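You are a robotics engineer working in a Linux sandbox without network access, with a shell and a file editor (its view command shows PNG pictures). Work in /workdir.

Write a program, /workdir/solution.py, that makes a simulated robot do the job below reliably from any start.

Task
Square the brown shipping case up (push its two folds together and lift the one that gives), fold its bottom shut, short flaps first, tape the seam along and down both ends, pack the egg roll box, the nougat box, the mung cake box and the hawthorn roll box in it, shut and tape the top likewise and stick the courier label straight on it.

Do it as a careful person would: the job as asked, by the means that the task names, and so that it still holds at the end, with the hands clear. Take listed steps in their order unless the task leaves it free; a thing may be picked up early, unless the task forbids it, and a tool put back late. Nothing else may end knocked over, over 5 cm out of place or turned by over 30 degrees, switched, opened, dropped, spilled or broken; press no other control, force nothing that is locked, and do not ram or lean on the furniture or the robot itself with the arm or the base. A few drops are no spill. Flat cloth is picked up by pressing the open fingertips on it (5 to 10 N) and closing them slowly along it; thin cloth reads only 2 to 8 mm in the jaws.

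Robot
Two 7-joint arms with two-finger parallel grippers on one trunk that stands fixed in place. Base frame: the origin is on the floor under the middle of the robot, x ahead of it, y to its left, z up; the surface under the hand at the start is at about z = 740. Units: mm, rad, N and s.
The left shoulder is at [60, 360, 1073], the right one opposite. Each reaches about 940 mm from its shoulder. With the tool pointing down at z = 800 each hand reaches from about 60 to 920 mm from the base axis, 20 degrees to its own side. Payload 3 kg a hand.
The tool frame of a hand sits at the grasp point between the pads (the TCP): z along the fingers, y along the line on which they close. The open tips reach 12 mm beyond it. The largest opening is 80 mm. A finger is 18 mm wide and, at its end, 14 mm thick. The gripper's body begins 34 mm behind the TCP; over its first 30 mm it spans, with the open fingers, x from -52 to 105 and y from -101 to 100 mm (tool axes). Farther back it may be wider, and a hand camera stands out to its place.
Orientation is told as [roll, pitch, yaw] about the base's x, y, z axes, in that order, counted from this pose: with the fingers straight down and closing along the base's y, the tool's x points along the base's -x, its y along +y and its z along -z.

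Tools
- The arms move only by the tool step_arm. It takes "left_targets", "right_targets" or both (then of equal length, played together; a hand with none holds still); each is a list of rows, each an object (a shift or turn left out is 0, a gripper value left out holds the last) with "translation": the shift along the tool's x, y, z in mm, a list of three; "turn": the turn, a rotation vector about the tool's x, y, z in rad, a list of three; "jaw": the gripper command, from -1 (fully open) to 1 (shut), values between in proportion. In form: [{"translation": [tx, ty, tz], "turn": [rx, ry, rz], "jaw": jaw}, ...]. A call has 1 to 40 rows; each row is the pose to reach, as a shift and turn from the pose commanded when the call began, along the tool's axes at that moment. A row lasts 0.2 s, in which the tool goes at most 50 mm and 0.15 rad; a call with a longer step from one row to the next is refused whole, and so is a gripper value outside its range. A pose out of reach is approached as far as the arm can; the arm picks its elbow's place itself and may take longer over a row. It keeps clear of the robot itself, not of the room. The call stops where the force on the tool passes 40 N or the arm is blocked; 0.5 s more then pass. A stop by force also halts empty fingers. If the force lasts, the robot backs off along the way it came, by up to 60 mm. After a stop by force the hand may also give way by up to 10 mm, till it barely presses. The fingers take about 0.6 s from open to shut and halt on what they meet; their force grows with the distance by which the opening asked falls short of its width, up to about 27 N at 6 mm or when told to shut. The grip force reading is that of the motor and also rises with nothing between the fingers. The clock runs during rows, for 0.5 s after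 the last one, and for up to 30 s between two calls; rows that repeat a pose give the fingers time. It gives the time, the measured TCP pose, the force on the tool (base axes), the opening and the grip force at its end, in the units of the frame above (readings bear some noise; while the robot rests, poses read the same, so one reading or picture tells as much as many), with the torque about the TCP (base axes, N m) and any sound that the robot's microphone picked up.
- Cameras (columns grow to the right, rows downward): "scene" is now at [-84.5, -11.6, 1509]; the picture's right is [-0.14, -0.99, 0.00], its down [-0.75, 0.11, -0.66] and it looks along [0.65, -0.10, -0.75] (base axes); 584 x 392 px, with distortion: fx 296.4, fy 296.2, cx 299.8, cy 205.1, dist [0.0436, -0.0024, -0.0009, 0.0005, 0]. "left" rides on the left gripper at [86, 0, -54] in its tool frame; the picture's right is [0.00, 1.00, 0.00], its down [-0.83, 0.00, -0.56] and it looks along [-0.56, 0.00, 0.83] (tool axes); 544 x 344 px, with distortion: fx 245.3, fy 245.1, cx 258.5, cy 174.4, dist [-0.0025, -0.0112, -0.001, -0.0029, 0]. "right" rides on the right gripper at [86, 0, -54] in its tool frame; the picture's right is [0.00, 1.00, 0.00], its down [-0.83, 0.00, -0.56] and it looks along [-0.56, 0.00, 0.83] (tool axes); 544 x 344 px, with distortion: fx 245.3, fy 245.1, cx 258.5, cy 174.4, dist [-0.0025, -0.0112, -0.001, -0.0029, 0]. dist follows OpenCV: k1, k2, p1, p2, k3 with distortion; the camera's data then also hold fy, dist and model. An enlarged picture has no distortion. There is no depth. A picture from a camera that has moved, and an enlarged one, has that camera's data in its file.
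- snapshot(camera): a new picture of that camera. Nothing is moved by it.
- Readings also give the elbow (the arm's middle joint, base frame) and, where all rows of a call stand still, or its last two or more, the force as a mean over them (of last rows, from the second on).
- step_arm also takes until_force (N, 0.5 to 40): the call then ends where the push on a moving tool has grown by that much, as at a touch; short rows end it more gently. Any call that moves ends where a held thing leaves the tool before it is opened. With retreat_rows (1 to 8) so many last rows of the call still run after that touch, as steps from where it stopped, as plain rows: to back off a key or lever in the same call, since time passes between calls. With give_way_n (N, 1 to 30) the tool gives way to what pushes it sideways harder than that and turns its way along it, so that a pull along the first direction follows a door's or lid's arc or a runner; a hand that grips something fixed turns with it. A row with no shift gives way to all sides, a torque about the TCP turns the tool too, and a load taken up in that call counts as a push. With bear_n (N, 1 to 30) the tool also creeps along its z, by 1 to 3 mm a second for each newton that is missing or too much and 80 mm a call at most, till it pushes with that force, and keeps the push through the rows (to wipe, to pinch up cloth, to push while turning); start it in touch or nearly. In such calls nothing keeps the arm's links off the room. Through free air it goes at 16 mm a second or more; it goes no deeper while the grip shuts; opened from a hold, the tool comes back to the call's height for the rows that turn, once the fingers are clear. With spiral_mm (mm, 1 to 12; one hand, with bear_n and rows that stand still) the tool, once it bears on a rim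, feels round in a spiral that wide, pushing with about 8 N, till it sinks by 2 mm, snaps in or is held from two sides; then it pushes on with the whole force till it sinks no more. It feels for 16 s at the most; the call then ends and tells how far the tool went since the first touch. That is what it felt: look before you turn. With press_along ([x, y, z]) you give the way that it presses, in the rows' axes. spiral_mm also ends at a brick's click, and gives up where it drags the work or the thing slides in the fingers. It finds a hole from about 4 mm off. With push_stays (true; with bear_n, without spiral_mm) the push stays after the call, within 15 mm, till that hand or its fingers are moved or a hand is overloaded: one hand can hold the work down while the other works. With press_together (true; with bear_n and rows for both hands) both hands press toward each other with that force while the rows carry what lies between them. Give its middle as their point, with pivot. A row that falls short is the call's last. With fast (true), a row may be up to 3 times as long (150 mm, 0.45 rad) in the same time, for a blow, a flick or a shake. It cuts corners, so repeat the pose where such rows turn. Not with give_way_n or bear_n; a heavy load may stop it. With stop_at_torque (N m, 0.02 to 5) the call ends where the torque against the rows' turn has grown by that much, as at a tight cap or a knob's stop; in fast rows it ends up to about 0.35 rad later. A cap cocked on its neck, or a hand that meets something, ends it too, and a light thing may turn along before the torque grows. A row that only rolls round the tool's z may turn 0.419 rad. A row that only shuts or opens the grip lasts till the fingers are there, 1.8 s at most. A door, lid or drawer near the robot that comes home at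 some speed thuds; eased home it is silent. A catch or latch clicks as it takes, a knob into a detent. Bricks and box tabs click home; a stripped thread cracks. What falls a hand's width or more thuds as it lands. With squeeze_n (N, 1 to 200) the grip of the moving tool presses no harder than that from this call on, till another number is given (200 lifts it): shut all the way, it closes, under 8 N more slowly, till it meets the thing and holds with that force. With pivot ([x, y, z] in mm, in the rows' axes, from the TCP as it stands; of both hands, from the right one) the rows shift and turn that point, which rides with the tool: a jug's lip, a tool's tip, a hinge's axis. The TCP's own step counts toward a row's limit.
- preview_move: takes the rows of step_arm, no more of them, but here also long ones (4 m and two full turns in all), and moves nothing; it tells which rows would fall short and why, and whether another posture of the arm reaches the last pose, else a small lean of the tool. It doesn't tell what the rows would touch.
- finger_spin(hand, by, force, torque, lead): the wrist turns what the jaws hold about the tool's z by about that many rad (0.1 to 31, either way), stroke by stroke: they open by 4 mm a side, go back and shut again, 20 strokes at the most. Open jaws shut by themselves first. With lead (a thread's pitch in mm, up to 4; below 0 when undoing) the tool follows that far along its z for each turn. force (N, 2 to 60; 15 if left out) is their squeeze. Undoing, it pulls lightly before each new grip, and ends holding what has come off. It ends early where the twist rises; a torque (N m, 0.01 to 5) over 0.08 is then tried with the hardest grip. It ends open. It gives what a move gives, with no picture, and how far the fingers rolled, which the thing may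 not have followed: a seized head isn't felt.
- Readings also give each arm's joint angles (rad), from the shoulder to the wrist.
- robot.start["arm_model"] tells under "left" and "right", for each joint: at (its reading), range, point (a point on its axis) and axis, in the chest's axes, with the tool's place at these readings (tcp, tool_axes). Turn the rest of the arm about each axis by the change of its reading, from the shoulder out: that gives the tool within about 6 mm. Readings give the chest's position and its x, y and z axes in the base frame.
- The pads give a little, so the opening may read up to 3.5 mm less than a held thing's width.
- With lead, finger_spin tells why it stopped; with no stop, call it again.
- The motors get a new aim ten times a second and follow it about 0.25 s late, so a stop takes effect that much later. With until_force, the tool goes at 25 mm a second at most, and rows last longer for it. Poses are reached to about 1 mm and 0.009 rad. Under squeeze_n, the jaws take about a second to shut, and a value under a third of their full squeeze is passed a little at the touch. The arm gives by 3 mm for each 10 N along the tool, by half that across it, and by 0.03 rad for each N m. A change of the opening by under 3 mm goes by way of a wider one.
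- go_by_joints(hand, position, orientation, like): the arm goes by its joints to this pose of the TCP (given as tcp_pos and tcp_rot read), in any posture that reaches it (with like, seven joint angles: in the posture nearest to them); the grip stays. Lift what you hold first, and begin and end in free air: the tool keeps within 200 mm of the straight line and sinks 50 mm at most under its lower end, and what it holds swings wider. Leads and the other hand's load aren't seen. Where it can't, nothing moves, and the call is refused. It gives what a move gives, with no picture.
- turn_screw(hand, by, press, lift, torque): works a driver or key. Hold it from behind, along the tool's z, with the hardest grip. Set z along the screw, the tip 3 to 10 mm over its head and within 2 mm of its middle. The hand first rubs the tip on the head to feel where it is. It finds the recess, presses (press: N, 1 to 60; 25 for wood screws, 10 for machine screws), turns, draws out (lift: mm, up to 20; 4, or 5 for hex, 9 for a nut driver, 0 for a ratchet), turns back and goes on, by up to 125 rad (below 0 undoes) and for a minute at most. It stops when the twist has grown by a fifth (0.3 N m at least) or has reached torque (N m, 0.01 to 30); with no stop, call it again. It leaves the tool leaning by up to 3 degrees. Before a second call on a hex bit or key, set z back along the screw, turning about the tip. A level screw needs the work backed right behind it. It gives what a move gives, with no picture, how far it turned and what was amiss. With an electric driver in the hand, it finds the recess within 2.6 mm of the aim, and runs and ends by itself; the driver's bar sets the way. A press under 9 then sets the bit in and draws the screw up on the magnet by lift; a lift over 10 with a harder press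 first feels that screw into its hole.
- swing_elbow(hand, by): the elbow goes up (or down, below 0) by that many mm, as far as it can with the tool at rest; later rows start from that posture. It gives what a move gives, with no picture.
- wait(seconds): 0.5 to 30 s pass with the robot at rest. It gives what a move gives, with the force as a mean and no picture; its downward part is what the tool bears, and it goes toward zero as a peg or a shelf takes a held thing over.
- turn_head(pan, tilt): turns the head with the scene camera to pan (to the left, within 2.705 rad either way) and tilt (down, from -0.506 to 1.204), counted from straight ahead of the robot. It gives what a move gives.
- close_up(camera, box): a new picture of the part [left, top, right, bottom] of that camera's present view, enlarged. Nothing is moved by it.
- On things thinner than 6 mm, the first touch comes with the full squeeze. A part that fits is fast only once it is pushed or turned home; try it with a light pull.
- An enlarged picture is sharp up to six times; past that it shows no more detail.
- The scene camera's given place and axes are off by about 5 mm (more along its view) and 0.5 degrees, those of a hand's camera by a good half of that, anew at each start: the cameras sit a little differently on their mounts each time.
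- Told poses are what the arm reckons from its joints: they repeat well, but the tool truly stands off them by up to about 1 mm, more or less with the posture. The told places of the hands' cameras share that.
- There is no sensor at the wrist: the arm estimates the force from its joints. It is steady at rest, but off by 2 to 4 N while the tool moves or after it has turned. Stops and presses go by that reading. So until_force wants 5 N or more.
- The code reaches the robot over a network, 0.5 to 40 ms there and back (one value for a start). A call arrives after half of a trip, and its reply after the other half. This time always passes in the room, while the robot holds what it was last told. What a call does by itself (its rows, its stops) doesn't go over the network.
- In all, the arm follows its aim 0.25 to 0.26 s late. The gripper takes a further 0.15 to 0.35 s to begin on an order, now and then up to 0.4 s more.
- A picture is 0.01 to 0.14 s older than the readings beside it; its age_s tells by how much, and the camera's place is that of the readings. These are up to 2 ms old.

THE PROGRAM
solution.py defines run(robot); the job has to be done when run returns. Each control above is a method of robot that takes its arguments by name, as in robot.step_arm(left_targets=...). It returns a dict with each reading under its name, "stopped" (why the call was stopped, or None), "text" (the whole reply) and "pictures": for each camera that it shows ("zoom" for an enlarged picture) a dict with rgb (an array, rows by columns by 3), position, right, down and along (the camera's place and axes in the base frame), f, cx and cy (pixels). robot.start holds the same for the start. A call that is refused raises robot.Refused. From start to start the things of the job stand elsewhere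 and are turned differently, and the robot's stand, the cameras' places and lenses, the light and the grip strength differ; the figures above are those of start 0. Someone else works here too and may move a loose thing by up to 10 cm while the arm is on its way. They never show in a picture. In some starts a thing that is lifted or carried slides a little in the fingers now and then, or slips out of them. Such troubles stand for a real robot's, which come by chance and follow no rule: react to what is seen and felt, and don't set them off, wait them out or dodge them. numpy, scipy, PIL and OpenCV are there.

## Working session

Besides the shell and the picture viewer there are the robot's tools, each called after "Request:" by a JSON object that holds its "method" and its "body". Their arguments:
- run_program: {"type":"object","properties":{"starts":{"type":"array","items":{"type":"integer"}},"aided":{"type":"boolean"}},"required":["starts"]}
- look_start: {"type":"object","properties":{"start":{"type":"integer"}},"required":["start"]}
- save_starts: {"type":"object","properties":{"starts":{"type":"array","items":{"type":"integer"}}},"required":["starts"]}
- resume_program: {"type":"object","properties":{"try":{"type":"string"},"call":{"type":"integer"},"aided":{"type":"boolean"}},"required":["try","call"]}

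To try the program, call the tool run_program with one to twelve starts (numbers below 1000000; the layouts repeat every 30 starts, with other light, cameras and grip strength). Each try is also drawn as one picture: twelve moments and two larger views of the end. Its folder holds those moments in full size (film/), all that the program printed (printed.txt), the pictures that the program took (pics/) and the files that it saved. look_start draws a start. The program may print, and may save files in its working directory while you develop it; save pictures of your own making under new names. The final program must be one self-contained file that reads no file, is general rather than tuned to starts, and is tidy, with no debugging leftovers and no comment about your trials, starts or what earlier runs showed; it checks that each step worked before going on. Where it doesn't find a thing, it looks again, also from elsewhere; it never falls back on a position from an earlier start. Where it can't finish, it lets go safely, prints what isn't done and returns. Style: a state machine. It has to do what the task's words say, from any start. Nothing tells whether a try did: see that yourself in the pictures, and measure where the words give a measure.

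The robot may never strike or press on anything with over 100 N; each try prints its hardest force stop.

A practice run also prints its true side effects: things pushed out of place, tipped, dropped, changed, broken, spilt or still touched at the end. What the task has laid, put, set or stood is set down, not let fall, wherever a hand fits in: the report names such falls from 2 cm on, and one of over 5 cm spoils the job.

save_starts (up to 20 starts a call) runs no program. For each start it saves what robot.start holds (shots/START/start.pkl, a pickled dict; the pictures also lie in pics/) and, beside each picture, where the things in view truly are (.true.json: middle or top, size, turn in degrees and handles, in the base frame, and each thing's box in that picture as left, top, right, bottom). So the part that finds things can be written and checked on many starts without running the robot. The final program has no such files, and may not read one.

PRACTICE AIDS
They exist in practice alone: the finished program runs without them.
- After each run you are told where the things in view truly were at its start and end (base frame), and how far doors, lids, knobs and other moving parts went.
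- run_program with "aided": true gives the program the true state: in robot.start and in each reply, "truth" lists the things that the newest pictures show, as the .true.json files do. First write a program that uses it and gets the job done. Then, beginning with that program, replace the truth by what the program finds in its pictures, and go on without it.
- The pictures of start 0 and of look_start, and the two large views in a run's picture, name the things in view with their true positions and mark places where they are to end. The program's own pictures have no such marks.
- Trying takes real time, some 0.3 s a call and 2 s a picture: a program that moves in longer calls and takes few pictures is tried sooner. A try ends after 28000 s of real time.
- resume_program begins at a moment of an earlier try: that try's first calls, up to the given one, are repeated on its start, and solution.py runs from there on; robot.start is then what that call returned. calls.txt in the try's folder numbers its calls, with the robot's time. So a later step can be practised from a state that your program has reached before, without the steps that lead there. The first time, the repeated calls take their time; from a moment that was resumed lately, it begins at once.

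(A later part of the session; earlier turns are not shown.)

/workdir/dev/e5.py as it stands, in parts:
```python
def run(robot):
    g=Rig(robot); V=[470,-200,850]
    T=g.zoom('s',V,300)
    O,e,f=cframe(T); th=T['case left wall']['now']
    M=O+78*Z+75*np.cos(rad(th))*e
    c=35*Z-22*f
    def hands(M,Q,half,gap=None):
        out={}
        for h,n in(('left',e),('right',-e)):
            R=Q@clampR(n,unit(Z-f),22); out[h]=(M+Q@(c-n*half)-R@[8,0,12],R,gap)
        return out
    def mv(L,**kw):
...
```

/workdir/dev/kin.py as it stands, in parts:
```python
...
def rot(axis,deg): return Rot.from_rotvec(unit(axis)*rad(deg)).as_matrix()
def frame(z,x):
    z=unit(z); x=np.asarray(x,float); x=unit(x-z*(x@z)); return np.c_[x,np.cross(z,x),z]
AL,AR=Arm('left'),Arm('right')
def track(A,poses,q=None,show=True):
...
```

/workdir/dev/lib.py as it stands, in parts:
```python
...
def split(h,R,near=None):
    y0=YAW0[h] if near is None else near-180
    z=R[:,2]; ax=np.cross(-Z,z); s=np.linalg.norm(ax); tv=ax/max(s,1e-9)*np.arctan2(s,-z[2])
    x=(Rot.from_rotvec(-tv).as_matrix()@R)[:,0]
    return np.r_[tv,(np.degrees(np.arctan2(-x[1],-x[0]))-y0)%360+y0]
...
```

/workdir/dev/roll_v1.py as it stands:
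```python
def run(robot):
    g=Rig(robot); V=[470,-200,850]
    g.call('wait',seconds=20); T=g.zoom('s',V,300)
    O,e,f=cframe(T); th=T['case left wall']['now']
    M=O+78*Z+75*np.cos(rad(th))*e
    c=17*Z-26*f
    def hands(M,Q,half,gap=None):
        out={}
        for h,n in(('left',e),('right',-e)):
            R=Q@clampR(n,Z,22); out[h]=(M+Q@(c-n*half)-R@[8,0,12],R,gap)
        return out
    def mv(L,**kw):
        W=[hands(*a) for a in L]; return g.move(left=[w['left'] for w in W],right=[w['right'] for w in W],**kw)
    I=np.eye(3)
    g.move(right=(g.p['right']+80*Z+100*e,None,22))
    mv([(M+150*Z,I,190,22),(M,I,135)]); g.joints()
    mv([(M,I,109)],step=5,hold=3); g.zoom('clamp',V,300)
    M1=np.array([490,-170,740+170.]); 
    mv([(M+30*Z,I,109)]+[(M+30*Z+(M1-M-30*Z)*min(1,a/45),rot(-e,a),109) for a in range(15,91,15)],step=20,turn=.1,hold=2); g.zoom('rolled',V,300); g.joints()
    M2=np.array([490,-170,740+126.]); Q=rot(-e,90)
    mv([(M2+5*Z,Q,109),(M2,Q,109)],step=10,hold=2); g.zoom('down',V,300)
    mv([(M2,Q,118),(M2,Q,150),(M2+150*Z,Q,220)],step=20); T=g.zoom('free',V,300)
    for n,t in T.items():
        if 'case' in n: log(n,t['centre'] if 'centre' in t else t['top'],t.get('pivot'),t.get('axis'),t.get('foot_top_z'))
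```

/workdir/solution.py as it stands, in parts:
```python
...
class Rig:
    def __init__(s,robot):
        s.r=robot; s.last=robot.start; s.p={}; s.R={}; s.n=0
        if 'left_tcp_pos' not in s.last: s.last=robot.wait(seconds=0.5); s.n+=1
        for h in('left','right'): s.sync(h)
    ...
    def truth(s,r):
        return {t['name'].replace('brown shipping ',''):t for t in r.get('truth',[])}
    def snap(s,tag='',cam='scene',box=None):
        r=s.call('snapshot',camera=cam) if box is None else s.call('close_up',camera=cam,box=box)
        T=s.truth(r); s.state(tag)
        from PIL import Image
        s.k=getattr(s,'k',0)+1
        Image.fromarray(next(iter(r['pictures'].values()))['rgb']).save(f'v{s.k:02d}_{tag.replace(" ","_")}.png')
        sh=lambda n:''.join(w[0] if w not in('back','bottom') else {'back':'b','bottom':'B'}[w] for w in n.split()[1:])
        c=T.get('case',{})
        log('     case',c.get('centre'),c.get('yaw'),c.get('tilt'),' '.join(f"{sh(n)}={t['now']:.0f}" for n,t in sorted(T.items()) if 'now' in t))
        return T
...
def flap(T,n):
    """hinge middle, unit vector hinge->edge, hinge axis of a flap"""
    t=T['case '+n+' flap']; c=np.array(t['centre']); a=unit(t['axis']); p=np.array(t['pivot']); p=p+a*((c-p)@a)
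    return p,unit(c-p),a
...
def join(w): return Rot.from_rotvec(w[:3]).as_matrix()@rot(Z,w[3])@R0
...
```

View /tmp/a.png

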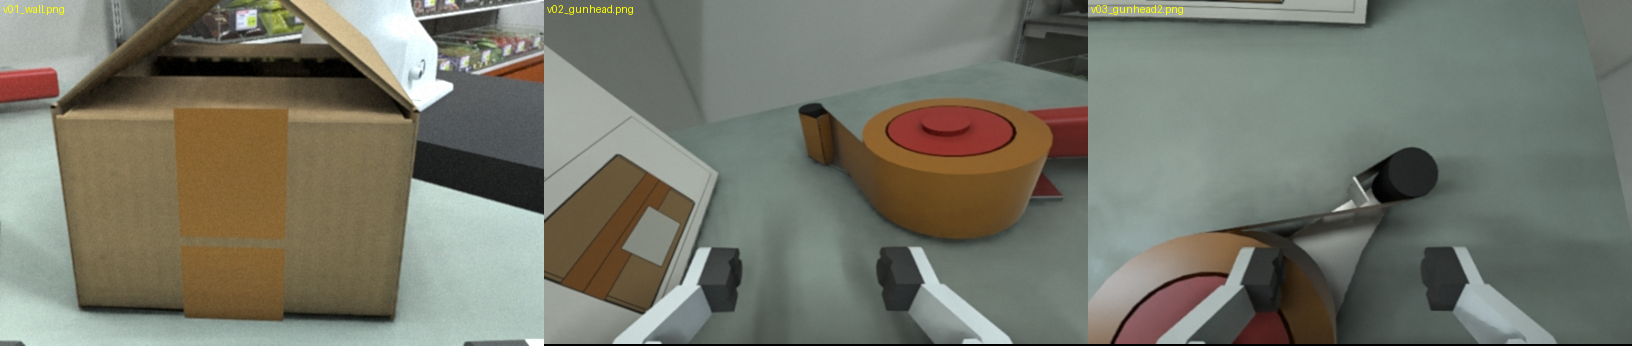

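```bash
cd /workdir
mkdir -p src && cat > src/a_base.py <<'E'
"""Squares a flat shipping case, shuts and tapes its bottom, packs four boxes, shuts and tapes its top and labels it.

Lengths are in mm, angles in degrees, forces in N; places are in the robot's base frame.
A pose is (TCP position, tool axes) or (TCP position, tool axes, jaw opening); None keeps a part as it is.
"""
import warnings

import cv2
import numpy as np
from scipy.optimize import least_squares
from scipy.spatial.transform import Rotation

UP = np.array([0.0, 0.0, 1.0])
FINGERS_DOWN = np.diag([-1.0, 1.0, -1.0])
HANDS = ("left", "right")
SIDE = {"left": -1, "right": 1}
TABLE = 740.0


class Setback(Exception):
    """A step did not go as it should."""


# ---------------------------------------------------------------- geometry

def cos(angle):
    return np.cos(np.radians(angle))


def sin(angle):
    return np.sin(np.radians(angle))


def unit(v):
    return np.asarray(v, float) / np.linalg.norm(v)


def heading(angle):
    return np.array([cos(angle), sin(angle), 0.0])


def bearing(v):
    return np.degrees(np.arctan2(v[1], v[0]))


def wrap(angle, period=360.0):
    return (angle + period / 2) % period - period / 2


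def turn(axis, angle):
    return Rotation.from_rotvec(unit(axis) * np.radians(angle)).as_matrix()


def at_height(p, z):
    return np.array([p[0], p[1], z], float)


def tool_axes(fingers, camera):
    """Tool axes with the fingers along one direction and the camera on the side of the other."""
    z = unit(fingers)
    x = unit(camera - z * (camera @ z))
    return np.c_[x, np.cross(z, x), z]


def leaning(towards, angle):
    """Direction of fingers that point down while the wrist leans towards a level direction."""
    return -UP * cos(angle) - towards * sin(angle)


def looking(eye, target, top):
    """Pose that puts the hand's camera at eye, looking at target, with top at the picture's top."""
    along = unit(np.asarray(target, float) - eye)
    right = unit(np.cross(along, top))
    mount = np.c_[[0, 1, 0], [-0.827, 0, -0.562], [-0.562, 0, 0.827]]
    axes = Rotation.from_matrix(np.c_[right, np.cross(along, right), along] @ mount.T).as_matrix()
    return eye - axes @ [86, 0, -54], axes


def lean_and_yaw(axes, lowest_yaw):
    """Splits tool axes into a lean (rotation vector) and a yaw within one turn above lowest_yaw."""
    normal = np.cross(-UP, axes[:, 2])
    size = np.linalg.norm(normal)
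    lean = normal / max(size, 1e-9) * np.arctan2(size, -axes[2, 2])
    camera = Rotation.from_rotvec(-lean).apply(axes[:, 0])
    return np.r_[lean, np.radians((bearing(-camera) - lowest_yaw) % 360 + lowest_yaw)]


def from_lean_and_yaw(w):
    return (Rotation.from_rotvec(w[:3]) * Rotation.from_rotvec(UP * w[3])).as_matrix() @ FINGERS_DOWN


# ---------------------------------------------------------------- arms

class Arms:
    """Moves the hands through poses in the base frame and keeps track of what was last commanded."""

    REST = {"left": ([400.0, 300.0, 1060.0], [0.0, -0.4, 0.0, 2.6, 0.0, 0.9, 0.0]),
            "right": ([430.0, -480.0, 1060.0], [-0.3, -0.3, 0.0, 2.5, 0.0, 0.9, -0.3])}
    LOWEST_YAW = {"left": -270, "right": -110}

    def __init__(self, robot):
        self.robot = robot
        self.reading = robot.start
        self.aim = {hand: self.pose(hand) for hand in HANDS}
        self.sounds = []

    def pose(self, hand):
        axes = Rotation.from_euler("xyz", self.reading[hand + "_tcp_rot"]).as_matrix() @ FINGERS_DOWN
        return np.array(self.reading[hand + "_tcp_pos"], float), axes

    def force(self, hand):
        return np.array(self.reading.get(hand + "_mean force") or self.reading[hand + "_force"], float)

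    def torque(self, hand):
        return np.array(self.reading[hand + "_torque"], float)

    def gap(self, hand):
        return self.reading[hand + "_finger_gap"]

    def call(self, control, **arguments):
        try:
            self.reading = getattr(self.robot, control)(**arguments)
        except self.robot.Refused as refusal:
            raise Setback(f"the robot refused a move ({refusal})") from None
        self.sounds += str(self.reading.get("heard") or "").replace(",", " ").split()
        return self.reading

    def swing(self, hand, pose, posture):
        """Goes to a pose by the joints, ending in the posture nearest to the given one."""
        with warnings.catch_warnings():
            warnings.simplefilter("ignore")
            angles = Rotation.from_matrix(pose[1] @ FINGERS_DOWN).as_euler("xyz")
        reply = self.call("go_by_joints", hand=hand, position=[float(v) for v in pose[0]],
                          orientation=angles.tolist(), like=list(posture))
        if reply["stopped"]:
            self.aim[hand] = self.pose(hand)
            raise Setback(f"the {hand} arm was stopped ({reply['stopped']})")
        self.aim[hand] = np.array(pose[0], float), pose[1]

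    def move(self, step=40.0, twist=7.5, hold=0, feel=None, **paths):
        """Takes the hands together through their poses in straight lines, step mm and twist degrees a row.

        With feel (N), the move ends at a touch; the result tells whether it did."""
        def line(start, end):
            rotation = Rotation.from_matrix(start[1].T @ end[1]).as_rotvec()
            count = max(np.linalg.norm(end[0] - start[0]) / step, np.degrees(np.linalg.norm(rotation)) / twist)
            return count, lambda k: start[1] @ Rotation.from_rotvec(rotation * k).as_matrix()

        rows = self._rows(paths, lambda hand: line)
        return self._play({hand: r + r[-1:] * hold for hand, r in rows.items()}, feel)

    def travel(self, hold=0, **paths):
        """Like move, at full speed, with each hand turning the way round that its wrist allows."""
        def way_of(hand):
            offset = self.aim[hand][0] - [60, -360 * SIDE[hand], 0]
            roll = np.degrees(self.reading[hand + "_joint angles"][6])
            now = [lean_and_yaw(self.aim[hand][1], bearing(offset) - SIDE[hand] * 0 - roll - 180)]

            def line(start, end):
                before = now[0]
                after = before if end[1] is start[1] else lean_and_yaw(end[1], self.LOWEST_YAW[hand])
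                now[0] = after
                angle = np.linalg.norm(after[:3] - before[:3]) + abs(after[3] - before[3])
                count = max(np.linalg.norm(end[0] - start[0]) / 42, angle / 0.135)
                return count, lambda k: from_lean_and_yaw(before + (after - before) * k)
            return line

        rows = self._rows(paths, way_of)
        self._play({hand: r + r[-1:] * hold for hand, r in rows.items()}, None)

    def _rows(self, paths, way_of):
        paths = {hand: path if isinstance(path, list) else [path] for hand, path in paths.items()}
        lines = {hand: way_of(hand) for hand in paths}
        now = {hand: self.aim[hand] for hand in paths}
        rows = {hand: [] for hand in paths}
        for i in range(max(map(len, paths.values()))):
            legs = {}
            for hand, path in paths.items():
                p, axes, gap = (*path[i], None)[:3] if i < len(path) else (None, None, None)
                end = now[hand][0] if p is None else np.array(p, float), now[hand][1] if axes is None else axes
                legs[hand] = (now[hand][0], end[0], gap, *lines[hand](now[hand], end))
                now[hand] = end
            count = max(1, *(int(np.ceil(leg[3] - 1e-6)) for leg in legs.values()))
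            for hand, (start, end, gap, _, axes_at) in legs.items():
                rows[hand] += [(start + (end - start) * k / count, axes_at(k / count), gap)
                               for k in range(1, count + 1)]
        return rows

    def _play(self, rows, feel):
        while any(rows.values()):
            count = min(40, *map(len, rows.values()))
            for hand in rows:
                for k in range(count):
                    if Rotation.from_matrix(self.aim[hand][1].T @ rows[hand][k][1]).magnitude() > 2.8:
                        count = k
                        break
            arguments = {"until_force": feel} if feel else {}
            for hand in rows:
                origin, own = self.aim[hand]
                arguments[hand + "_targets"] = [
                    {"translation": (own.T @ (p - origin)).tolist(),
                     "turn": Rotation.from_matrix(own.T @ axes).as_rotvec().tolist(),
                     **({} if gap is None else {"jaw": float(1 - gap / 40)})}
                    for p, axes, gap in rows[hand][:count]]
            reply = self.call("step_arm", **arguments)
            short = "out of reach" in reply["text"]
            for hand in rows:
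                self.aim[hand] = self.pose(hand) if reply["stopped"] or short else rows[hand][count - 1][:2]
                rows[hand] = rows[hand][count:]
            if reply["stopped"] and feel:
                return True
            if reply["stopped"] or short:
                raise Setback(f"a move was cut short ({reply['stopped'] or 'out of reach'})")
        return False

    def shifted(self, hand, by, gap=None):
        return self.aim[hand][0] + by, None, gap

    def grip(self, hand, gap):
        self.move(hold=6, **{hand: (None, None, gap)})
        return self.gap(hand)

    def rest(self, *hands):
        """Takes hands that are in free air up and back to their own sides."""
        self.travel(**{hand: [(at_height(self.aim[hand][0], max(self.aim[hand][0][2], 1000)), None),
                              (self.REST[hand][0], FINGERS_DOWN, 80)] for hand in hands})
        for hand in hands:
            self.swing(hand, (self.REST[hand][0], FINGERS_DOWN), self.REST[hand][1])
E
python3 - <<'E'
import sys; sys.path.insert(0,'/workdir/dev')
from kin import *
R0=np.diag([-1.,1,-1])
for A,p in((AL,[400,300,1060]),(AR,[430,-480,1060])):
    for yaw in(0,40,-40):
        q=track(A,[(p,rot(Z,yaw)@R0)]); print(np.degrees(q[0][6]),np.degrees(np.arctan2(p[1]-np.sign(p[1])*360,p[0]-60)))
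E
```

```text
ok  [ 0.25 -0.63 -0.07  2.7  -0.05  1.08  0.21] m0.34 elbow [ -55.  395. 1376.] wrist [ 314.  319. 1267.]
12.235177141220705 -10.007979801441337
ok  [ 0.18 -0.63 -0.    2.7  -0.    1.08  0.87] m0.34 elbow [ -58.  381. 1377.] wrist [ 313.  315. 1267.]
50.04914684134957 -10.007979801441337
ok  [ 0.32 -0.64 -0.13  2.7  -0.09  1.08 -0.45] m0.34 elbow [ -53.  409. 1376.] wrist [ 315.  322. 1267.]
-25.569009288763567 -10.007979801441337
ok  [-0.15 -0.48 -0.16  2.58 -0.08  1.04 -0.25] m0.46 elbow [ -15. -361. 1391.] wrist [ 345. -459. 1267.]
-14.042955949591407 -17.96913974015702
ok  [-0.06 -0.49 -0.24  2.58 -0.13  1.04 -0.9 ] m0.46 elbow [ -19. -376. 1389.] wrist [ 344. -462. 1267.]
-51.72661667905485 -17.96913974015702
ok  [-0.24 -0.48 -0.07  2.58 -0.04  1.04  0.41] m0.46 elbow [ -11. -348. 1391.] wrist [ 346. -455. 1267.]
23.70195330352859 -17.96913974015702
```

```bash
cd /workdir && sed -i 's/bearing(offset) - SIDE\[hand\] \* 0 - roll - 180/bearing(offset) - SIDE[hand] * roll - 180/' src/a_base.py && python3 - <<'E'
import re
s=open('src/a_base.py').read()
s=s.replace('''([400.0, 300.0, 1060.0], [0.0, -0.4, 0.0, 2.6, 0.0, 0.9, 0.0])''','''([420.0, 340.0, 1040.0], [0.0, -0.5, 0.0, 2.7, 0.0, 1.0, 0.0])''').replace('''([430.0, -480.0, 1060.0], [-0.3, -0.3, 0.0, 2.5, 0.0, 0.9, -0.3])''','''([430.0, -480.0, 1040.0], [-0.3, -0.4, 0.0, 2.6, 0.0, 1.0, -0.3])''')
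open('src/a_base.py','w').write(s)
E
cat > src/b_things.py <<'E'


# ---------------------------------------------------------------- the things of the job

class Place:
    """Where a thing lies: its middle on the table and the bearing of its long axis."""

    def __init__(self, middle, angle, **more):
        self.middle = at_height(middle, TABLE)
        self.angle = float(angle)
        self.along = heading(angle)
        self.across = np.cross(UP, self.along)
        self.__dict__.update(more)

    def point(self, along=0.0, across=0.0, height=0.0):
        return self.middle + along * self.along + across * self.across + height * UP

    def is_at(self, other, distance, angle):
        return np.linalg.norm(self.middle - other.middle) < distance and abs(wrap(self.angle - other.angle)) < angle


# The case: half lengths to the hinges of its flaps, and the heights of the long flaps' hinges.
CARD = 3.5
FLAP = 75.0
HALF_LONG, HALF_SHORT = 112.0, 77.0
RIM_BOTTOM_UP, RIM_UPRIGHT = 177.0, 103.7
SHORT_FLAP_DROP = 4.0

# Where the work is done: both arms reach these places in every posture that the job needs.
BLANK_SPOT = Place([470, -280], -90)
CASE_SPOT = Place([480, -160], -120)
GUN_SPOT = Place([535, -625], -12)

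# The tape gun, from the middle of its roll, and its roller, from the place where it is held.
GUN_GRIP = (-75.0, -25.5, 29.0)
ROLLER_REACH, ROLLER_LEAD, ROLLER_RADIUS = 179.0, 32.5, 12.0

# Boxes in the order of packing: height, place along the case, lean of the hand, height of what lies beneath.
BOXES = {"egg roll box": (38, -47, 22, 0), "hawthorn roll box": (36, 35, -16, 0),
         "nougat box": (30, -50, 18, 38), "mung cake box": (34, 35, -12, 36)}
E
cat > src/d_moves.py <<'E'


# ---------------------------------------------------------------- hand poses on the case

def clamp_poses(point, angle, roll, tilt, half):
    """Both hands' poses with the fingertips on the case's ends, half mm to either side of point.

    The cameras are rolled from straight up towards the far side, the wrists tilted towards the cameras."""
    along = heading(angle)
    camera = UP * cos(roll) + np.cross(UP, along) * sin(roll)
    corner = 8 * np.sign(tilt)
    poses = {}
    for hand in HANDS:
        inward = -SIDE[hand] * along
        axes = tool_axes(inward * cos(tilt) - camera * sin(tilt), camera)
        poses[hand] = point - inward * half + corner * camera - axes @ [corner, 0, 12], axes, 30
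    return poses


def both(steps):
    """Turns a list of pairs of poses into a path for each hand."""
    return {hand: [step[hand] for step in steps] for hand in HANDS}


def against_flap(hinge, out, angle, radius, axes, outline, clear=0.0, face=1):
    """TCP at which a finger just touches a flap, the first point of its outline being radius mm from the hinge.

    The flap's angle counts inward from upright; face is 1 for its outer face and -1 for its inner one."""
    along = UP * cos(angle) - out * sin(angle)
    normal = face * (out * cos(angle) + UP * sin(angle))
    points = np.vstack([np.linspace(p, q, 20) for p, q in zip(outline, outline[1:])]) @ axes.T
    offsets = points - points[0]
    depth = (offsets @ normal)[offsets @ along + radius <= FLAP].min()
    return hinge + along * radius + normal * (CARD / 2 + clear - depth) - points[0]


def spread_long(case, hand, angle, clear=0.0, above=0.0):
    """Pose with the fingertips on the inner face of the hand's long flap."""
    out = SIDE[hand] * case.across
    axes = tool_axes(leaning(out, 12), out)
    hinge = case.point(height=case.rim) + out * HALF_SHORT
    return against_flap(hinge, out, angle, 52, axes, [[8, 0, 12], [-8, 0, 12]], clear, -1) + above * UP, axes, 40


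def fold_long(case, hand, angle, clear=0.0, above=0.0):
    """Pose with the fingertips on the outer face of the hand's long flap."""
    shift, gap, tilt, radius = (45, 80, 25, 70) if hand == "left" else (-50, 40, 28, 58)
    out = SIDE[hand] * case.across
    axes = tool_axes(leaning(out, np.interp(angle, [0, 50], [0, tilt])), out)
    hinge = case.point(shift, height=case.rim) + out * HALF_SHORT
    outline = [[-8, 0, 12], [8, 0, 12], [-8, 0, 12], [-9, 0, 10], [-9, 0, -34]]
    p = against_flap(hinge, out, angle, np.interp(angle, [30, 80], [63, radius]), axes, outline, clear)
    return p + above * UP, axes, gap


def at_short(case, hand, angle, face, clear=0.0, above=0.0):
    """Pose with the inner finger on the hand's short flap."""
    out = SIDE[hand] * case.along
    axes = tool_axes(leaning(out, np.interp(angle, [0, 60], [0, 16])), SIDE[hand] * case.across)
    gap = 50 if face < 0 else np.interp(angle, [0, 60], [20, 80])
    pad, back = gap / 2, gap / 2 + 13
    outline = np.array([[0, pad, 12], [0, back, 12]] if face < 0 else
                       [[0, back, 12], [0, pad, 12], [0, back, 12], [0, back + 1, 0], [0, back + 12, -34]])
    outline[:, 1] *= np.sign(axes[:, 1] @ -out)
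    hinge = case.point(height=case.rim - SHORT_FLAP_DROP) + out * HALF_LONG
    p = against_flap(hinge, out, angle, np.interp(angle, [-20, 0], [56, 50]), axes, outline, clear, face)
    return p + above * UP, axes, gap


def hold_top(case, height, along, across, yaw=0.0, tilt=25.0):
    """Pose of the open left hand with the middle between its fingertips at a place over the shut flaps."""
    out = turn(UP, yaw) @ -case.across
    axes = tool_axes(leaning(out, tilt), out)
    return case.point(along, across, case.rim + CARD / 2 + height) - axes @ [8, 0, 12], axes, 80


def gun_pose(case, along, height, lean):
    """Pose of the right hand with the gun's roller over the seam and its handle leaning ahead."""
    handle = UP * cos(lean) + case.along * sin(lean)
    behind = UP * sin(lean) - case.along * cos(lean)
    roller = case.point(along, 0, case.rim + CARD / 2 + height)
    return roller + ROLLER_REACH * handle + ROLLER_LEAD * behind, tool_axes(-case.across, handle)


def gun_grip(gun, above=0.0):
    return gun.point(*GUN_GRIP) + above * UP, tool_axes(-UP, -gun.along)
E
cat > src/e_job.py <<'E'


# ---------------------------------------------------------------- the job

class Job:
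    """The state machine. Each state does one step and returns the name of the next one."""

    def __init__(self, arms, eyes):
        self.arms = arms
        self.eyes = eyes
        self.gun_home = None
        self.gun = None
        self.case = None

    def begin(self):
        self.arms.rest(*HANDS)
        return "clear_gun"

    # ------------------------------------------------------------ the gun

    def clear_gun(self):
        """Lays the gun aside, where the hands will not meet it."""
        self.gun_home = self.gun = self.eyes.gun(None)
        self.pick_gun(20)
        self.arms.move(right=gun_grip(GUN_SPOT, 20), step=15)
        self.put_gun(GUN_SPOT)
        return "lay_out"

    def pick_gun(self, lift):
        arms = self.arms
        arms.travel(right=[gun_grip(self.gun, 220) + (60,), gun_grip(self.gun, 130)])
        self.gun = self.eyes.gun(self.gun)
        arms.travel(right=gun_grip(self.gun, 60))
        arms.move(right=gun_grip(self.gun), step=15, hold=1)
        if not 18 < arms.grip("right", 0) < 26:
            raise Setback("the gun's handle is not in the fingers")
        arms.move(right=[gun_grip(self.gun, 20), gun_grip(self.gun, lift)], step=20)

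    def put_gun(self, place):
        arms = self.arms
        arms.move(right=gun_grip(place, 20), step=30)
        arms.move(right=gun_grip(place), step=4, hold=2)
        arms.grip("right", 60)
        self.gun = place
        arms.move(right=gun_grip(place, 150))
        arms.rest("right")

    # ------------------------------------------------------------ squaring

    def lay_out(self):
        """Slides the flat case to the middle of the table."""
        arms = self.arms

        def over(place, height):
            return place.point(height=height), tool_axes(-UP, -place.across), 80

        for _ in range(4):
            blank = self.eyes.blank()
            if blank.is_at(BLANK_SPOT, 12, 3):
                self.case = blank
                return "square"
            arms.travel(right=[over(blank, 220), over(blank, 36)], hold=2)
            if not arms.move(right=over(blank, 16), step=2, feel=6):
                raise Setback("the fingers did not meet the flat case")
            height = arms.aim["right"][0][2] - TABLE - 3
            arms.move(right=over(blank, height), step=2, hold=1)
            arms.move(right=over(BLANK_SPOT, height), step=10, twist=2.5, hold=2)
            arms.move(right=over(BLANK_SPOT, 120), step=20)
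            arms.rest("right")
        raise Setback("the flat case does not stay where it is put")

    def square(self):
        """Pushes the two folds together, lifts the right one and bends the case past square so that it stays."""
        arms, case = self.arms, self.case
        right, away = case.along, case.across
        left_fold, hinge = case.point(-185), case.point(35)

        def spoke(angle):
            return right * cos(angle) + UP * sin(angle)

        def stop(angle, squeeze, shift=0.0):
            tilt = np.interp(angle, [12, 85], [0, 54])
            axes = tool_axes(leaning(-right, tilt), right)
            height = np.interp(tilt, [0, 20, 45, 54], [2.3, 8.5, 16, 24])
            wall = ((height - CARD) / np.tan(np.radians(max(angle, 45))) * np.interp(angle, [20, 50], [0, 1])
                    - np.interp(angle, [20, 90], [0, CARD]))
            return left_fold + (shift + wall + squeeze) * right + height * UP - axes @ [8, 0, 12], axes

        def lift(angle, squeeze):
            axes = tool_axes(leaning(right, -5), -right)
            fold = hinge + CARD * UP + 150 * spoke(angle) + CARD * spoke(angle - 90)
            return fold - squeeze * right - axes @ [8, 0, np.interp(angle, [2, 30], [7, 4])], axes

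        def cradle(angle, squeeze, lower, shift):
            axes = tool_axes(-spoke(83), -away)
            fold = hinge + CARD * UP + 150 * spoke(angle) + (shift + np.interp(angle, [0, 90, 180], [0, CARD, 0])) * right
            p = fold - (squeeze + 0.5) * right - (4.7 + lower) * UP - axes @ [0, -40, 12]
            upright = tool_axes(-spoke(np.interp(angle, [100, 125], [83, 91])), -away)
            return p + (axes - upright) @ [0, 47, 12], upright

        def squeezing(steps, **pace):
            arms.move(left=[stop(a, s) for a, s in steps], right=[lift(a, s) for a, s in steps], hold=2, **pace)

        beside = {"left": stop(2, -8), "right": (at_height(lift(2, -8)[0], TABLE + 14.5), lift(2, -8)[1])}
        arms.travel(**{hand: [(p + 200 * UP, axes, 40), (p + 60 * UP, axes)] for hand, (p, axes) in beside.items()})
        arms.move(**beside, step=20, hold=2)
        squeezing([(2, 3), (2, 5), (4, 6), (6, 6), (8, 5)], step=3)
        squeezing([(10, 4), (15, 3), (20, 2)] + [(a, 1) for a in range(25, 46, 5)], step=5)
        back = [(40, 1), (30, 0), (20, 0), (15, -4), (15, -15)]
        arms.move(left=[stop(a, 0) for a, _ in back], right=[lift(a, s) for a, s in back], step=8, hold=2)
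        rest = self.eyes.opening(case)

        def shift(angle):
            return np.interp(angle, [20, 85], [0, 60])

        p, axes = cradle(rest, -12, 0, 0)
        arms.move(right=[arms.shifted("right", 60 * UP, 80), (p + 60 * UP, axes), (p, axes)], hold=2)
        steps = [(rest, 3), (rest + 4, 3)] + [(a, 1) for a in range(25, 86, 5) if a > rest + 4]
        arms.move(left=[stop(a, s, shift(a)) for a, s in steps],
                  right=[cradle(a, s, np.interp(a, [25, 60, 80], [0, 3, 7]), shift(a)) for a, s in steps],
                  step=6, twist=3.5, hold=2)
        arms.move(left=[arms.shifted("left", -25 * right + 8 * UP), arms.shifted("left", -70 * right + 150 * UP)], step=20)
        arms.move(right=[cradle(a, 0, 7 if a <= 120 else 5, 60) for a in (*range(90, 131, 5), 133)],
                  step=6, twist=3.5, hold=2)
        arms.move(right=[cradle(a, 0, np.interp(a, [100, 160], [-4, 4]), 60) for a in range(130, 99, -5)],
                  step=6, twist=3.5, hold=2)
        arms.move(right=[arms.shifted("right", 30 * right + 30 * UP), arms.shifted("right", 100 * right + 60 * UP)], step=10)
        arms.rest(*HANDS)
        return "stand"

    # ------------------------------------------------------------ turning the case

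    def stand(self):
        """Takes the lying case between both hands and stands it bottom up."""
        arms = self.arms
        tube = self.eyes.tube()
        start = tube.point(75 * cos(tube.opening), 0, 78)
        high, end = CASE_SPOT.point(height=170), CASE_SPOT.point(height=126)

        def poses(middle, roll, half=108):
            angle = tube.angle + (CASE_SPOT.angle - tube.angle) * roll / 90
            grip = turn(heading(angle), -roll) @ (35 * UP - 22 * heading(angle + 90))
            return clamp_poses(middle + grip, angle, roll - 45, 22, half)

        arms.travel(**both([poses(start + 150 * UP, 0, 170), poses(start, 0, 135)]))
        arms.move(**poses(start, 0), step=5, hold=3)
        low = start + 30 * UP
        arms.move(**both([poses(low + (high - low) * min(1, roll / 45), roll) for roll in range(0, 91, 15)]),
                  step=20, twist=6)
        arms.move(**both([poses(end + 8 * UP, 90), poses(end, 90)]), step=8, hold=2)
        arms.move(**both([poses(end, 90, 118), poses(end, 90, 140)]), step=10)
        self.leave_ends()
        return "shut_bottom"

    def leave_ends(self):
        arms = self.arms
        arms.move(left=[arms.shifted("left", 100 * UP - 30 * CASE_SPOT.along)],
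                  right=[arms.shifted("right", 60 * UP + 130 * CASE_SPOT.across + 20 * CASE_SPOT.along)])
        arms.rest(*HANDS)

    def turn_over(self):
        """Turns the case from bottom up to upright."""
        arms = self.arms
        case = self.eyes.case(RIM_BOTTOM_UP, "shut")
        start, high, end = case.point(height=106), np.array([495, -160, 920.0]), CASE_SPOT.point(height=69.5)

        def poses(point, angle, roll, half=109):
            return clamp_poses(point, angle, roll, np.interp(roll, [-180, -135, -90, -45, 0], [-45, -30, 0, 20, 25]), half)

        near = poses(start, case.angle, -180, 135)
        arms.travel(left=[(near["left"][0] + 170 * UP - 40 * case.along, *near["left"][1:]), near["left"]],
                    right=[(near["right"][0] + 90 * UP + 130 * case.across + 25 * case.along, *near["right"][1:]), near["right"]])
        arms.move(**poses(start, case.angle, -180), step=4, hold=3)
        arms.move(**both([poses(start + 30 * UP, case.angle, -180)] + [poses(high, -100, roll) for roll in range(-165, 1, 15)]
                         + [poses(end + 40 * UP, CASE_SPOT.angle, 0), poses(end + 6 * UP, CASE_SPOT.angle, 0)]),
                  step=15, twist=5.5)
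        arms.move(**poses(end, CASE_SPOT.angle, 0), step=3, hold=2)
        arms.move(**both([poses(end, CASE_SPOT.angle, 0, 118), poses(end + 10 * UP, CASE_SPOT.angle, 0, 140)]), step=10)
        self.leave_ends()
        return "open_top"

    # ------------------------------------------------------------ flaps

    def spread_long_flaps(self, case, angle):
        """Bends both long flaps outward at once, so that the case is not pushed away."""
        arms = self.arms
        arms.travel(**{hand: [(case.point(0, SIDE[hand] * 170, case.rim + 190), *spread_long(case, hand, 0)[1:]),
                              spread_long(case, hand, 0, 10, 70)] for hand in HANDS})
        arms.move(**{hand: [spread_long(case, hand, 0, 10)] + [spread_long(case, hand, -a) for a in np.linspace(0, angle, 10)]
                     for hand in HANDS}, step=8, hold=2)
        arms.move(**{hand: [spread_long(case, hand, -angle * share) for share in (0.8, 0.55, 0.35)]
                     + [spread_long(case, hand, -angle * 0.35, above=90)] for hand in HANDS}, step=15)

    def open_top(self):
        """Spreads the four top flaps, to let a hand in."""
        arms = self.arms
        case = self.eyes.case(RIM_UPRIGHT, "open")
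        self.spread_long_flaps(case, 90)
        arms.travel(**{hand: [(case.point(SIDE[hand] * 100, SIDE[hand] * 110, case.rim + 150), None),
                              at_short(case, hand, 0, -1, 10, 60)] for hand in HANDS})
        arms.move(**{hand: [at_short(case, hand, 0, -1, 10)] + [at_short(case, hand, -a, -1) for a in range(0, 66, 13)]
                     for hand in HANDS}, step=8, hold=2)
        arms.move(**{hand: [at_short(case, hand, -a, -1) for a in (45, 30, 18)] + [at_short(case, hand, -18, -1, above=70)]
                     for hand in HANDS}, step=15)
        arms.move(right=arms.shifted("right", 120 * case.across + 30 * UP))
        arms.rest(*HANDS)
        return "pack"

    def shut_bottom(self):
        self.case = self.eyes.case(RIM_BOTTOM_UP, "open")
        self.spread_long_flaps(self.case, 65)
        self.fold_flaps(self.case, 0, -34, 120)
        return "tape_bottom"

    def shut_top(self):
        self.case = self.eyes.case(RIM_UPRIGHT, "spread")
        self.fold_flaps(self.case, -32, -45, 110)
        return "tape_top"

    def fold_flaps(self, case, short_from, long_from, short_to):
        """Folds the short flaps, then the long ones, and leaves the left hand holding all of them down."""
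        arms = self.arms
        arms.travel(**{hand: [(case.point(SIDE[hand] * 150, SIDE[hand] * 60, case.rim + 170), at_short(case, hand, 0, 1)[1]),
                              at_short(case, hand, short_from, 1, 14, 60)] for hand in HANDS})
        angles = np.linspace(short_from, short_to, 13)
        arms.move(**{hand: [at_short(case, hand, short_from, 1, 10)] + [at_short(case, hand, a, 1) for a in angles]
                     for hand in HANDS}, step=9, hold=2)
        arms.move(**{hand: [at_short(case, hand, a, 1) for a in (105, 90, 75, 60, 45)] + [at_short(case, hand, 45, 1, above=70)]
                     for hand in HANDS}, step=15)

        def on_short_flaps(height, gap=80):
            return hold_top(case, height - SHORT_FLAP_DROP, 0, -58, tilt=0)[:2] + (gap,)

        arms.travel(right=[arms.shifted("right", 150 * case.across), fold_long(case, "right", long_from, 15, 70)])
        arms.travel(left=on_short_flaps(110))
        arms.move(left=on_short_flaps(55), right=fold_long(case, "right", long_from, 10))
        arms.move(left=[on_short_flaps(38), on_short_flaps(28, 72), on_short_flaps(18, 66), on_short_flaps(-4, 62)],
                  step=5, hold=2)
        angles = np.linspace(long_from, 88, 12)
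        arms.move(right=[fold_long(case, "right", a) for a in angles] + [fold_long(case, "right", 90, -2.5)], step=8, hold=2)

        arms.move(left=[on_short_flaps(110), fold_long(case, "left", long_from, 15, 70), fold_long(case, "left", long_from, 10)],
                  step=25)
        arms.move(left=[fold_long(case, "left", a) for a in angles], step=8)
        pivot = np.array([-2.0, -21.0])
        arms.move(left=[hold_top(case, 0, *(pivot + 47 * np.array([cos(yaw), sin(yaw)])), yaw) for yaw in range(0, 27, 13)],
                  twist=4)
        arms.move(left=arms.shifted("left", -4 * UP), step=2, hold=2)
        arms.move(right=[arms.shifted("right", 30 * UP + 20 * case.across), arms.shifted("right", 120 * UP + 130 * case.across)],
                  step=20)
        arms.rest("right")

    # ------------------------------------------------------------ taping

    def tape_bottom(self):
        self.tape(GUN_SPOT)
        return "turn_over"

    def tape_top(self):
        self.tape(GUN_SPOT)
        return "label"

    def tape(self, gun_place):
        """Runs the gun up one end, along the seam and down the other end, and cuts the tape there."""
        arms = self.arms
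        case = self.case = self.eyes.case(self.case.rim, "held")
        self.pick_gun(250)
        level = tool_axes(-UP, -case.across)
        waiting = gun_pose(case, -165, 1100 - TABLE - case.rim - ROLLER_REACH, 0)
        arms.travel(right=[([600, -330, 1080], level)])
        arms.swing("right", ([600, -330, 1080], level), [-1.3, 0.6, 1.2, 2.0, -0.6, 1.0, 0.3])
        arms.travel(right=[(waiting[0], None), waiting])

        def run(*steps, **pace):
            arms.move(right=[gun_pose(case, *step) for step in steps], **pace)

        run((-150, -48, 0), (-134, -48, 0), step=20, hold=4)
        arms.sounds.clear()
        for wall in np.arange(-126, -110, 1.5):
            run((wall, -48, 0), step=3, hold=3)
            if "rip" in arms.sounds:
                break
        else:
            raise Setback("the tape did not take")
        edge = wall + 7
        run((wall, -2, 0), step=3)
        run(*[(edge - 7.5 * cos(a), 10.5 * sin(a), a / 9) for a in range(15, 91, 15)], step=3, hold=3)
        run((edge + 12, 9.5, 10), step=5, hold=3)
        run((-40, 9.5, 10), step=5, hold=3)
        arms.move(left=[arms.shifted("left", 18 * UP), hold_top(case, 15, 10, -56), hold_top(case, 4, 10, -56)], step=15)
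        arms.move(left=hold_top(case, -4, 10, -56), step=2, hold=3)
        for x in (0, 35, 70):
            run((x, 9.5, 10), step=5, hold=3)
        end = edge + 223
        run((end - 5, 9.5, 10), step=5, hold=3)
        run((end + 3, 9.5, 10), (end + 13, 8, 10), (end + 17, 4, 20), (end + 17, 0, 58), step=8, twist=4.5, hold=3)
        run((end + 15, -8, 58), (end + 9, -12, 58), step=3, hold=3)
        run((end + 9, -52, 58), step=4, hold=3)
        arms.sounds.clear()
        for lean in (50, 44, 38, 32, 26):
            run((end + 11 + max(0, 41 - lean) * 0.45, -52, lean), step=4, hold=3)
            if "snap" in arms.sounds:
                break
        else:
            raise Setback("the tape was not cut")
        arms.move(right=[gun_pose(case, 160, -40, lean), gun_pose(case, 170, 40, 26)],
                  left=[arms.shifted("left", 60 * UP), arms.shifted("left", 100 * UP - 120 * case.across)], step=20)
        arms.rest("left")
        arms.travel(right=[gun_pose(case, 0, 80, 0), waiting, (None, level), ([600, -330, 1080], None), gun_grip(gun_place, 250)])
        self.put_gun(gun_place)

    # ------------------------------------------------------------ packing

    def pack(self):
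        arms = self.arms
        case = self.eyes.case(RIM_UPRIGHT, "spread")
        for name, (height, along, lean, beneath) in BOXES.items():
            box = self.eyes.box(name, None)

            def over(box, above):
                camera = heading(wrap(box.angle - 100, 180) + 100)
                return box.point(height=box.top - 2 + above), tool_axes(leaning(-camera, 15), camera)

            arms.travel(left=[over(box, 220) + (62,), over(box, 110)])
            box = self.eyes.box(name, box)
            arms.travel(left=over(box, 45))
            arms.move(left=over(box, 0), step=15, hold=1)
            if not 42 < arms.grip("left", 0) < 52:
                raise Setback(f"the {name} is not in the fingers")
            arms.move(left=[over(box, 20), over(box, 200)], step=25)
            tip = turn(case.across, lean)
            axes = tip @ tool_axes(leaning(case.across, 15), -case.across)
            middle = case.point(along, 0, 10 + beneath + height / 2 * cos(lean) + 24 * abs(sin(lean)))
            p = middle + tip @ UP * (height / 2 - 2)
            arms.travel(left=(at_height(p, 990), axes))
            arms.move(left=(p + 60 * UP, axes), step=20)
            arms.move(left=(p, axes), step=6, hold=2)
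            arms.grip("left", 56)
            arms.move(left=[(p + 50 * UP, axes), (at_height(p, 990), axes)], step=15)
        arms.rest("left")
        return "shut_top"

    def label(self):
        return None
E
cat > dev/harness.py <<'E'


# ======================= dev harness
from PIL import Image
np.set_printoptions(precision=1,suppress=True,linewidth=200)
_log=open('log.txt','w')
def log(*a): print(*a,file=_log,flush=True)
import traceback,sys
class Tap:
    """counts and logs calls"""
    def __init__(s,robot,base): s.r=robot; s.n=base; s.start=robot.start; s.Refused=robot.Refused; s.T={}; s.k=0
    def __getattr__(s,name):
        def f(**kw):
            r=getattr(s.r,name)(**kw); s.n+=1
            fr=[x for x in traceback.extract_stack() if x.name not in('f','call','_play','move','travel','swing','grip','run','<module>','squeezing')][-1]
            if 'left_tcp_pos' in r:
                hs=[h for h in HANDS if h+'_targets' in kw or kw.get('hand')==h]
                t=' '.join(f"{h[0].upper()}{np.array(r[h+'_tcp_pos'])} F{np.array(r.get(h+'_mean force') or r[h+'_force']).round()} g{r[h+'_finger_gap']:.0f} q{np.array(r[h+'_joint angles'])}" for h in hs)
                if 'tape' in fr.name: t+=f" Tb{np.array(r['right_torque'])@CASE_SPOT.across*1000:.0f} g{r['right_finger_gap']}"
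                x=r.get('heard') or ''
                if r['stopped']: x+=' STOP '+r['stopped'][:100]
                if 'out of reach' in r['text']: x+=' REACH '+[l for l in r['text'].split('\n') if 'out of reach' in l][0][:170]
                log(f"{s.n} {fr.name}",' '.join(t.split()),x)
            if 'truth' in r and 'pictures' in r and r['pictures']:
                s.now={t['name'].replace('brown shipping ',''):t for t in r['truth']}; s.T.update(s.now)
            return r
        return f
    def shot(s,tag,cam='scene',box=None):
        if cam=='scene' and box is None: box=s.box([490,-200,830],300)
        r=s.snapshot(camera=cam) if box in(None,0) else s.close_up(camera=cam,box=box)
        s.k+=1; Image.fromarray(next(iter(r['pictures'].values()))['rgb']).save(f'v{s.k:02d}_{tag}_{s.n}.png')
        T=getattr(s,'now',{}); c=T.get('case',{})
        sh=lambda n:''.join(w[0] if w not in('back','bottom') else {'back':'b','bottom':'B'}[w] for w in n.split()[1:])
        log(f'{s.n} SHOT {tag}',c.get('centre'),c.get('yaw'),c.get('tilt'),' '.join(f"{sh(n)}={t['now']:.0f}" for n,t in sorted(T.items()) if 'now' in t))
        return T
    def box(s,p,w):
        if 'cam' not in s.__dict__: s.cam=s.snapshot(camera='scene')['pictures']['scene']
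        c=s.cam; d=np.array(p)-c['position']; u=c['cx']+c['f']*(d@c['right'])/(d@c['along']); v=c['cy']+c['f']*(d@c['down'])/(d@c['along'])
        return [max(0,int(u-w/2)),max(0,int(v-w/3)),min(583,int(u+w/2)),min(391,int(v+w/3))]
class TrueEyes:
    def __init__(s,tap): s.t=tap
    def gun(s,near):
        T=s.t.shot('gun','right') if near else s.t.shot('all','scene',0)
        t=T.get('red tape gun') or s.t.shot('gunr','right').get('red tape gun')
        if t is None: log('NO GUN'); return near or Place([520,-500],-10)
        p=Place(t['centre'],t['yaw']); p=Place(p.point(37.8,5.6),t['yaw']); log('gun',p.middle,p.angle,t['tilt']); return p
    def blank(s):
        t=s.t.shot('blank')['case']; return Place(Place(t['centre'],t['yaw']).point(73.5),t['yaw'])
    def opening(s,case):
        T=s.t.shot('opening'); return T['case left wall']['now']
    def tube(s):
        T=s.t.shot('tube'); t=T['case']; return Place(t['centre'],t['yaw'],opening=180-T['case back wall']['now'] if 'case back wall' in T else T['case left wall']['now'])
    def case(s,rim,kind):
        T=s.t.shot(kind); t=T.get('case') or s.t.T['case']; sh=next((T[n]['now'] for n in('case left wall','case right wall') if n in T),87.5)
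        p=Place(t['centre'],t['yaw']); sg=1 if rim>150 else -1
        p=Place(p.point(75*cos(sh),sg*76.75),t['yaw'],rim=rim); log('case',p.middle,p.angle); return p
    def box(s,name,near):
        T=s.t.shot('box','left') if near else s.t.shot('all','scene',0)
        t=T.get(name) or s.t.T[name]; log(name,t['centre'],t['yaw'],t['tilt']); return Place(t['centre'],t['yaw'],top=t['foot_top_z'][1]-TABLE)
def run(robot):
    tap=Tap(robot,BASE)
    if 'left_tcp_pos' not in robot.start: tap.start=tap.wait(seconds=.5)
    job=Job(Arms(tap),TrueEyes(tap)); job.gun=GUN_SPOT; job.tap=tap; state=FIRST
    setup(job)
    try:
        while state and state!=LAST:
            log('==',state,'from call',tap.n); state=getattr(job,state)()
        log('== end at call',tap.n)
    except Exception: log(traceback.format_exc())
    tap.shot('end')
def setup(job): pass
E
cat > dev/b.sh <<'E'
#!/bin/bash
# b.sh FIRST LAST BASE [extra.py] : dev build
cd /workdir; cat src/*.py dev/harness.py $4 > solution.py; echo "FIRST,LAST,BASE='$1','$2',$3" >> solution.py; python3 -m py_compile solution.py && rm -rf __pycache__
E
chmod +x dev/b.sh; dev/b.sh begin none 0
```

```text
(no output)
```

Request:
{"method": "run_program", "body": {"starts": [0], "aided": true}}

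```text
start 0: the program ran to its end; ended at 77 s after 51 calls; force stops 0; side effects: none; picture: runs/044_start0/film.png
truly, at the start (base frame, mm): brown shipping case middle [445.0, -214.0, 742.0], turned -74.0 degrees; egg roll box middle [613.0, 237.0, 767.0], turned -82.0 degrees; brown shipping case inside top [402.0, -226.0, 818.0], turned -74.0 degrees; nougat box middle [530.0, 229.0, 763.0], turned -87.0 degrees; mung cake box middle [624.0, 119.0, 765.0], turned -88.0 degrees; hawthorn roll box middle [541.0, 111.0, 766.0], turned -83.0 degrees; courier label middle [695.0, -169.0, 815.0], turned -65.0 degrees; brown shipping case back wall middle [485.0, -358.0, 751.0], turned to 178.0 degrees (shut 90.0, open 0.0); brown shipping case back top flap middle [571.0, -334.0, 751.0], turned to 0.0 degrees (shut 90.0, open 0.0); brown shipping case back bottom flap middle [399.0, -382.0, 751.0], turned to 0.0 degrees (shut 90.0, open 0.0); green order tray middle [577.0, 174.0, 746.0], turned -175.0 degrees; brown shipping case front top flap middle [530.0, -190.0, 742.0], turned to 0.0 degrees (shut 90.0, open 0.0); brown shipping case left wall middle [435.0, -180.0, 748.0], turned to 2.0 degrees (shut 90.0, open 0.0); brown shipping case front bottom flap middle [359.0, -237.0, 742.0], turned to 0.0 degrees (shut 90.0, open 0.0); brown shipping case left top flap middle [517.0, -157.0, 748.0], turned to 0.0 degrees (shut 90.0, open 0.0); brown shipping case left bottom flap middle [354.0, -202.0, 748.0], turned to 0.0 degrees (shut 90.0, open 0.0)
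truly, at the end (base frame, mm): brown shipping case middle [460.0, -207.0, 742.0], turned -83.0 degrees; egg roll box middle [613.0, 237.0, 767.0], turned -82.0 degrees; brown shipping case inside top [416.0, -213.0, 818.0], turned -83.0 degrees; nougat box middle [530.0, 229.0, 763.0], turned -87.0 degrees; mung cake box middle [624.0, 119.0, 765.0], turned -88.0 degrees; hawthorn roll box middle [541.0, 111.0, 766.0], turned -83.0 degrees; courier label middle [695.0, -169.0, 815.0], turned -65.0 degrees; brown shipping case back bottom flap middle [390.0, -367.0, 751.0], turned to 0.0 degrees (shut 90.0, open 0.0); brown shipping case back wall middle [478.0, -356.0, 751.0], turned to 178.0 degrees (shut 90.0, open 0.0); red tape gun middle [497.0, -626.0, 769.0], turned -12.0 degrees; brown shipping case back top flap middle [566.0, -346.0, 751.0], turned to 0.0 degrees (shut 90.0, open 0.0); green order tray middle [577.0, 174.0, 746.0], turned -175.0 degrees; brown shipping case front bottom flap middle [372.0, -218.0, 742.0], turned to 0.0 degrees (shut 90.0, open 0.0); brown shipping case left bottom flap middle [372.0, -183.0, 748.0], turned to 0.0 degrees (shut 90.0, open 0.0); brown shipping case left wall middle [456.0, -173.0, 748.0], turned to 2.0 degrees (shut 90.0, open 0.0); shipping case leaflet middle [805.0, -502.0, 873.0], turned -89.0 degrees
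truly, parts that move: brown shipping case back wall turns from 90 (shut) to 0 (open) degrees: 178 at the start, 178 to 178 on the way, 178 at the end; brown shipping case back top flap turns from 90 (shut) to 0 (open) degrees: 0 at the start, 0 to 0 on the way, 0 at the end; brown shipping case back bottom flap turns from 90 (shut) to 0 (open) degrees: 0 at the start, 0 to 0 on the way, 0 at the end; brown shipping case front top flap turns from 90 (shut) to 0 (open) degrees: 0 at the start, 0 to 0 on the way, 0 at the end; brown shipping case left wall turns from 90 (shut) to 0 (open) degrees: 2 at the start, 2 to 2 on the way, 2 at the end; brown shipping case front bottom flap turns from 90 (shut) to 0 (open) degrees: 0 at the start, 0 to 0 on the way, 0 at the end; brown shipping case left top flap turns from 90 (shut) to 0 (open) degrees: 0 at the start, 0 to 0 on the way, 0 at the end; brown shipping case left bottom flap turns from 90 (shut) to 0 (open) degrees: 0 at the start, 0 to 0 on the way, 0 at the end
```

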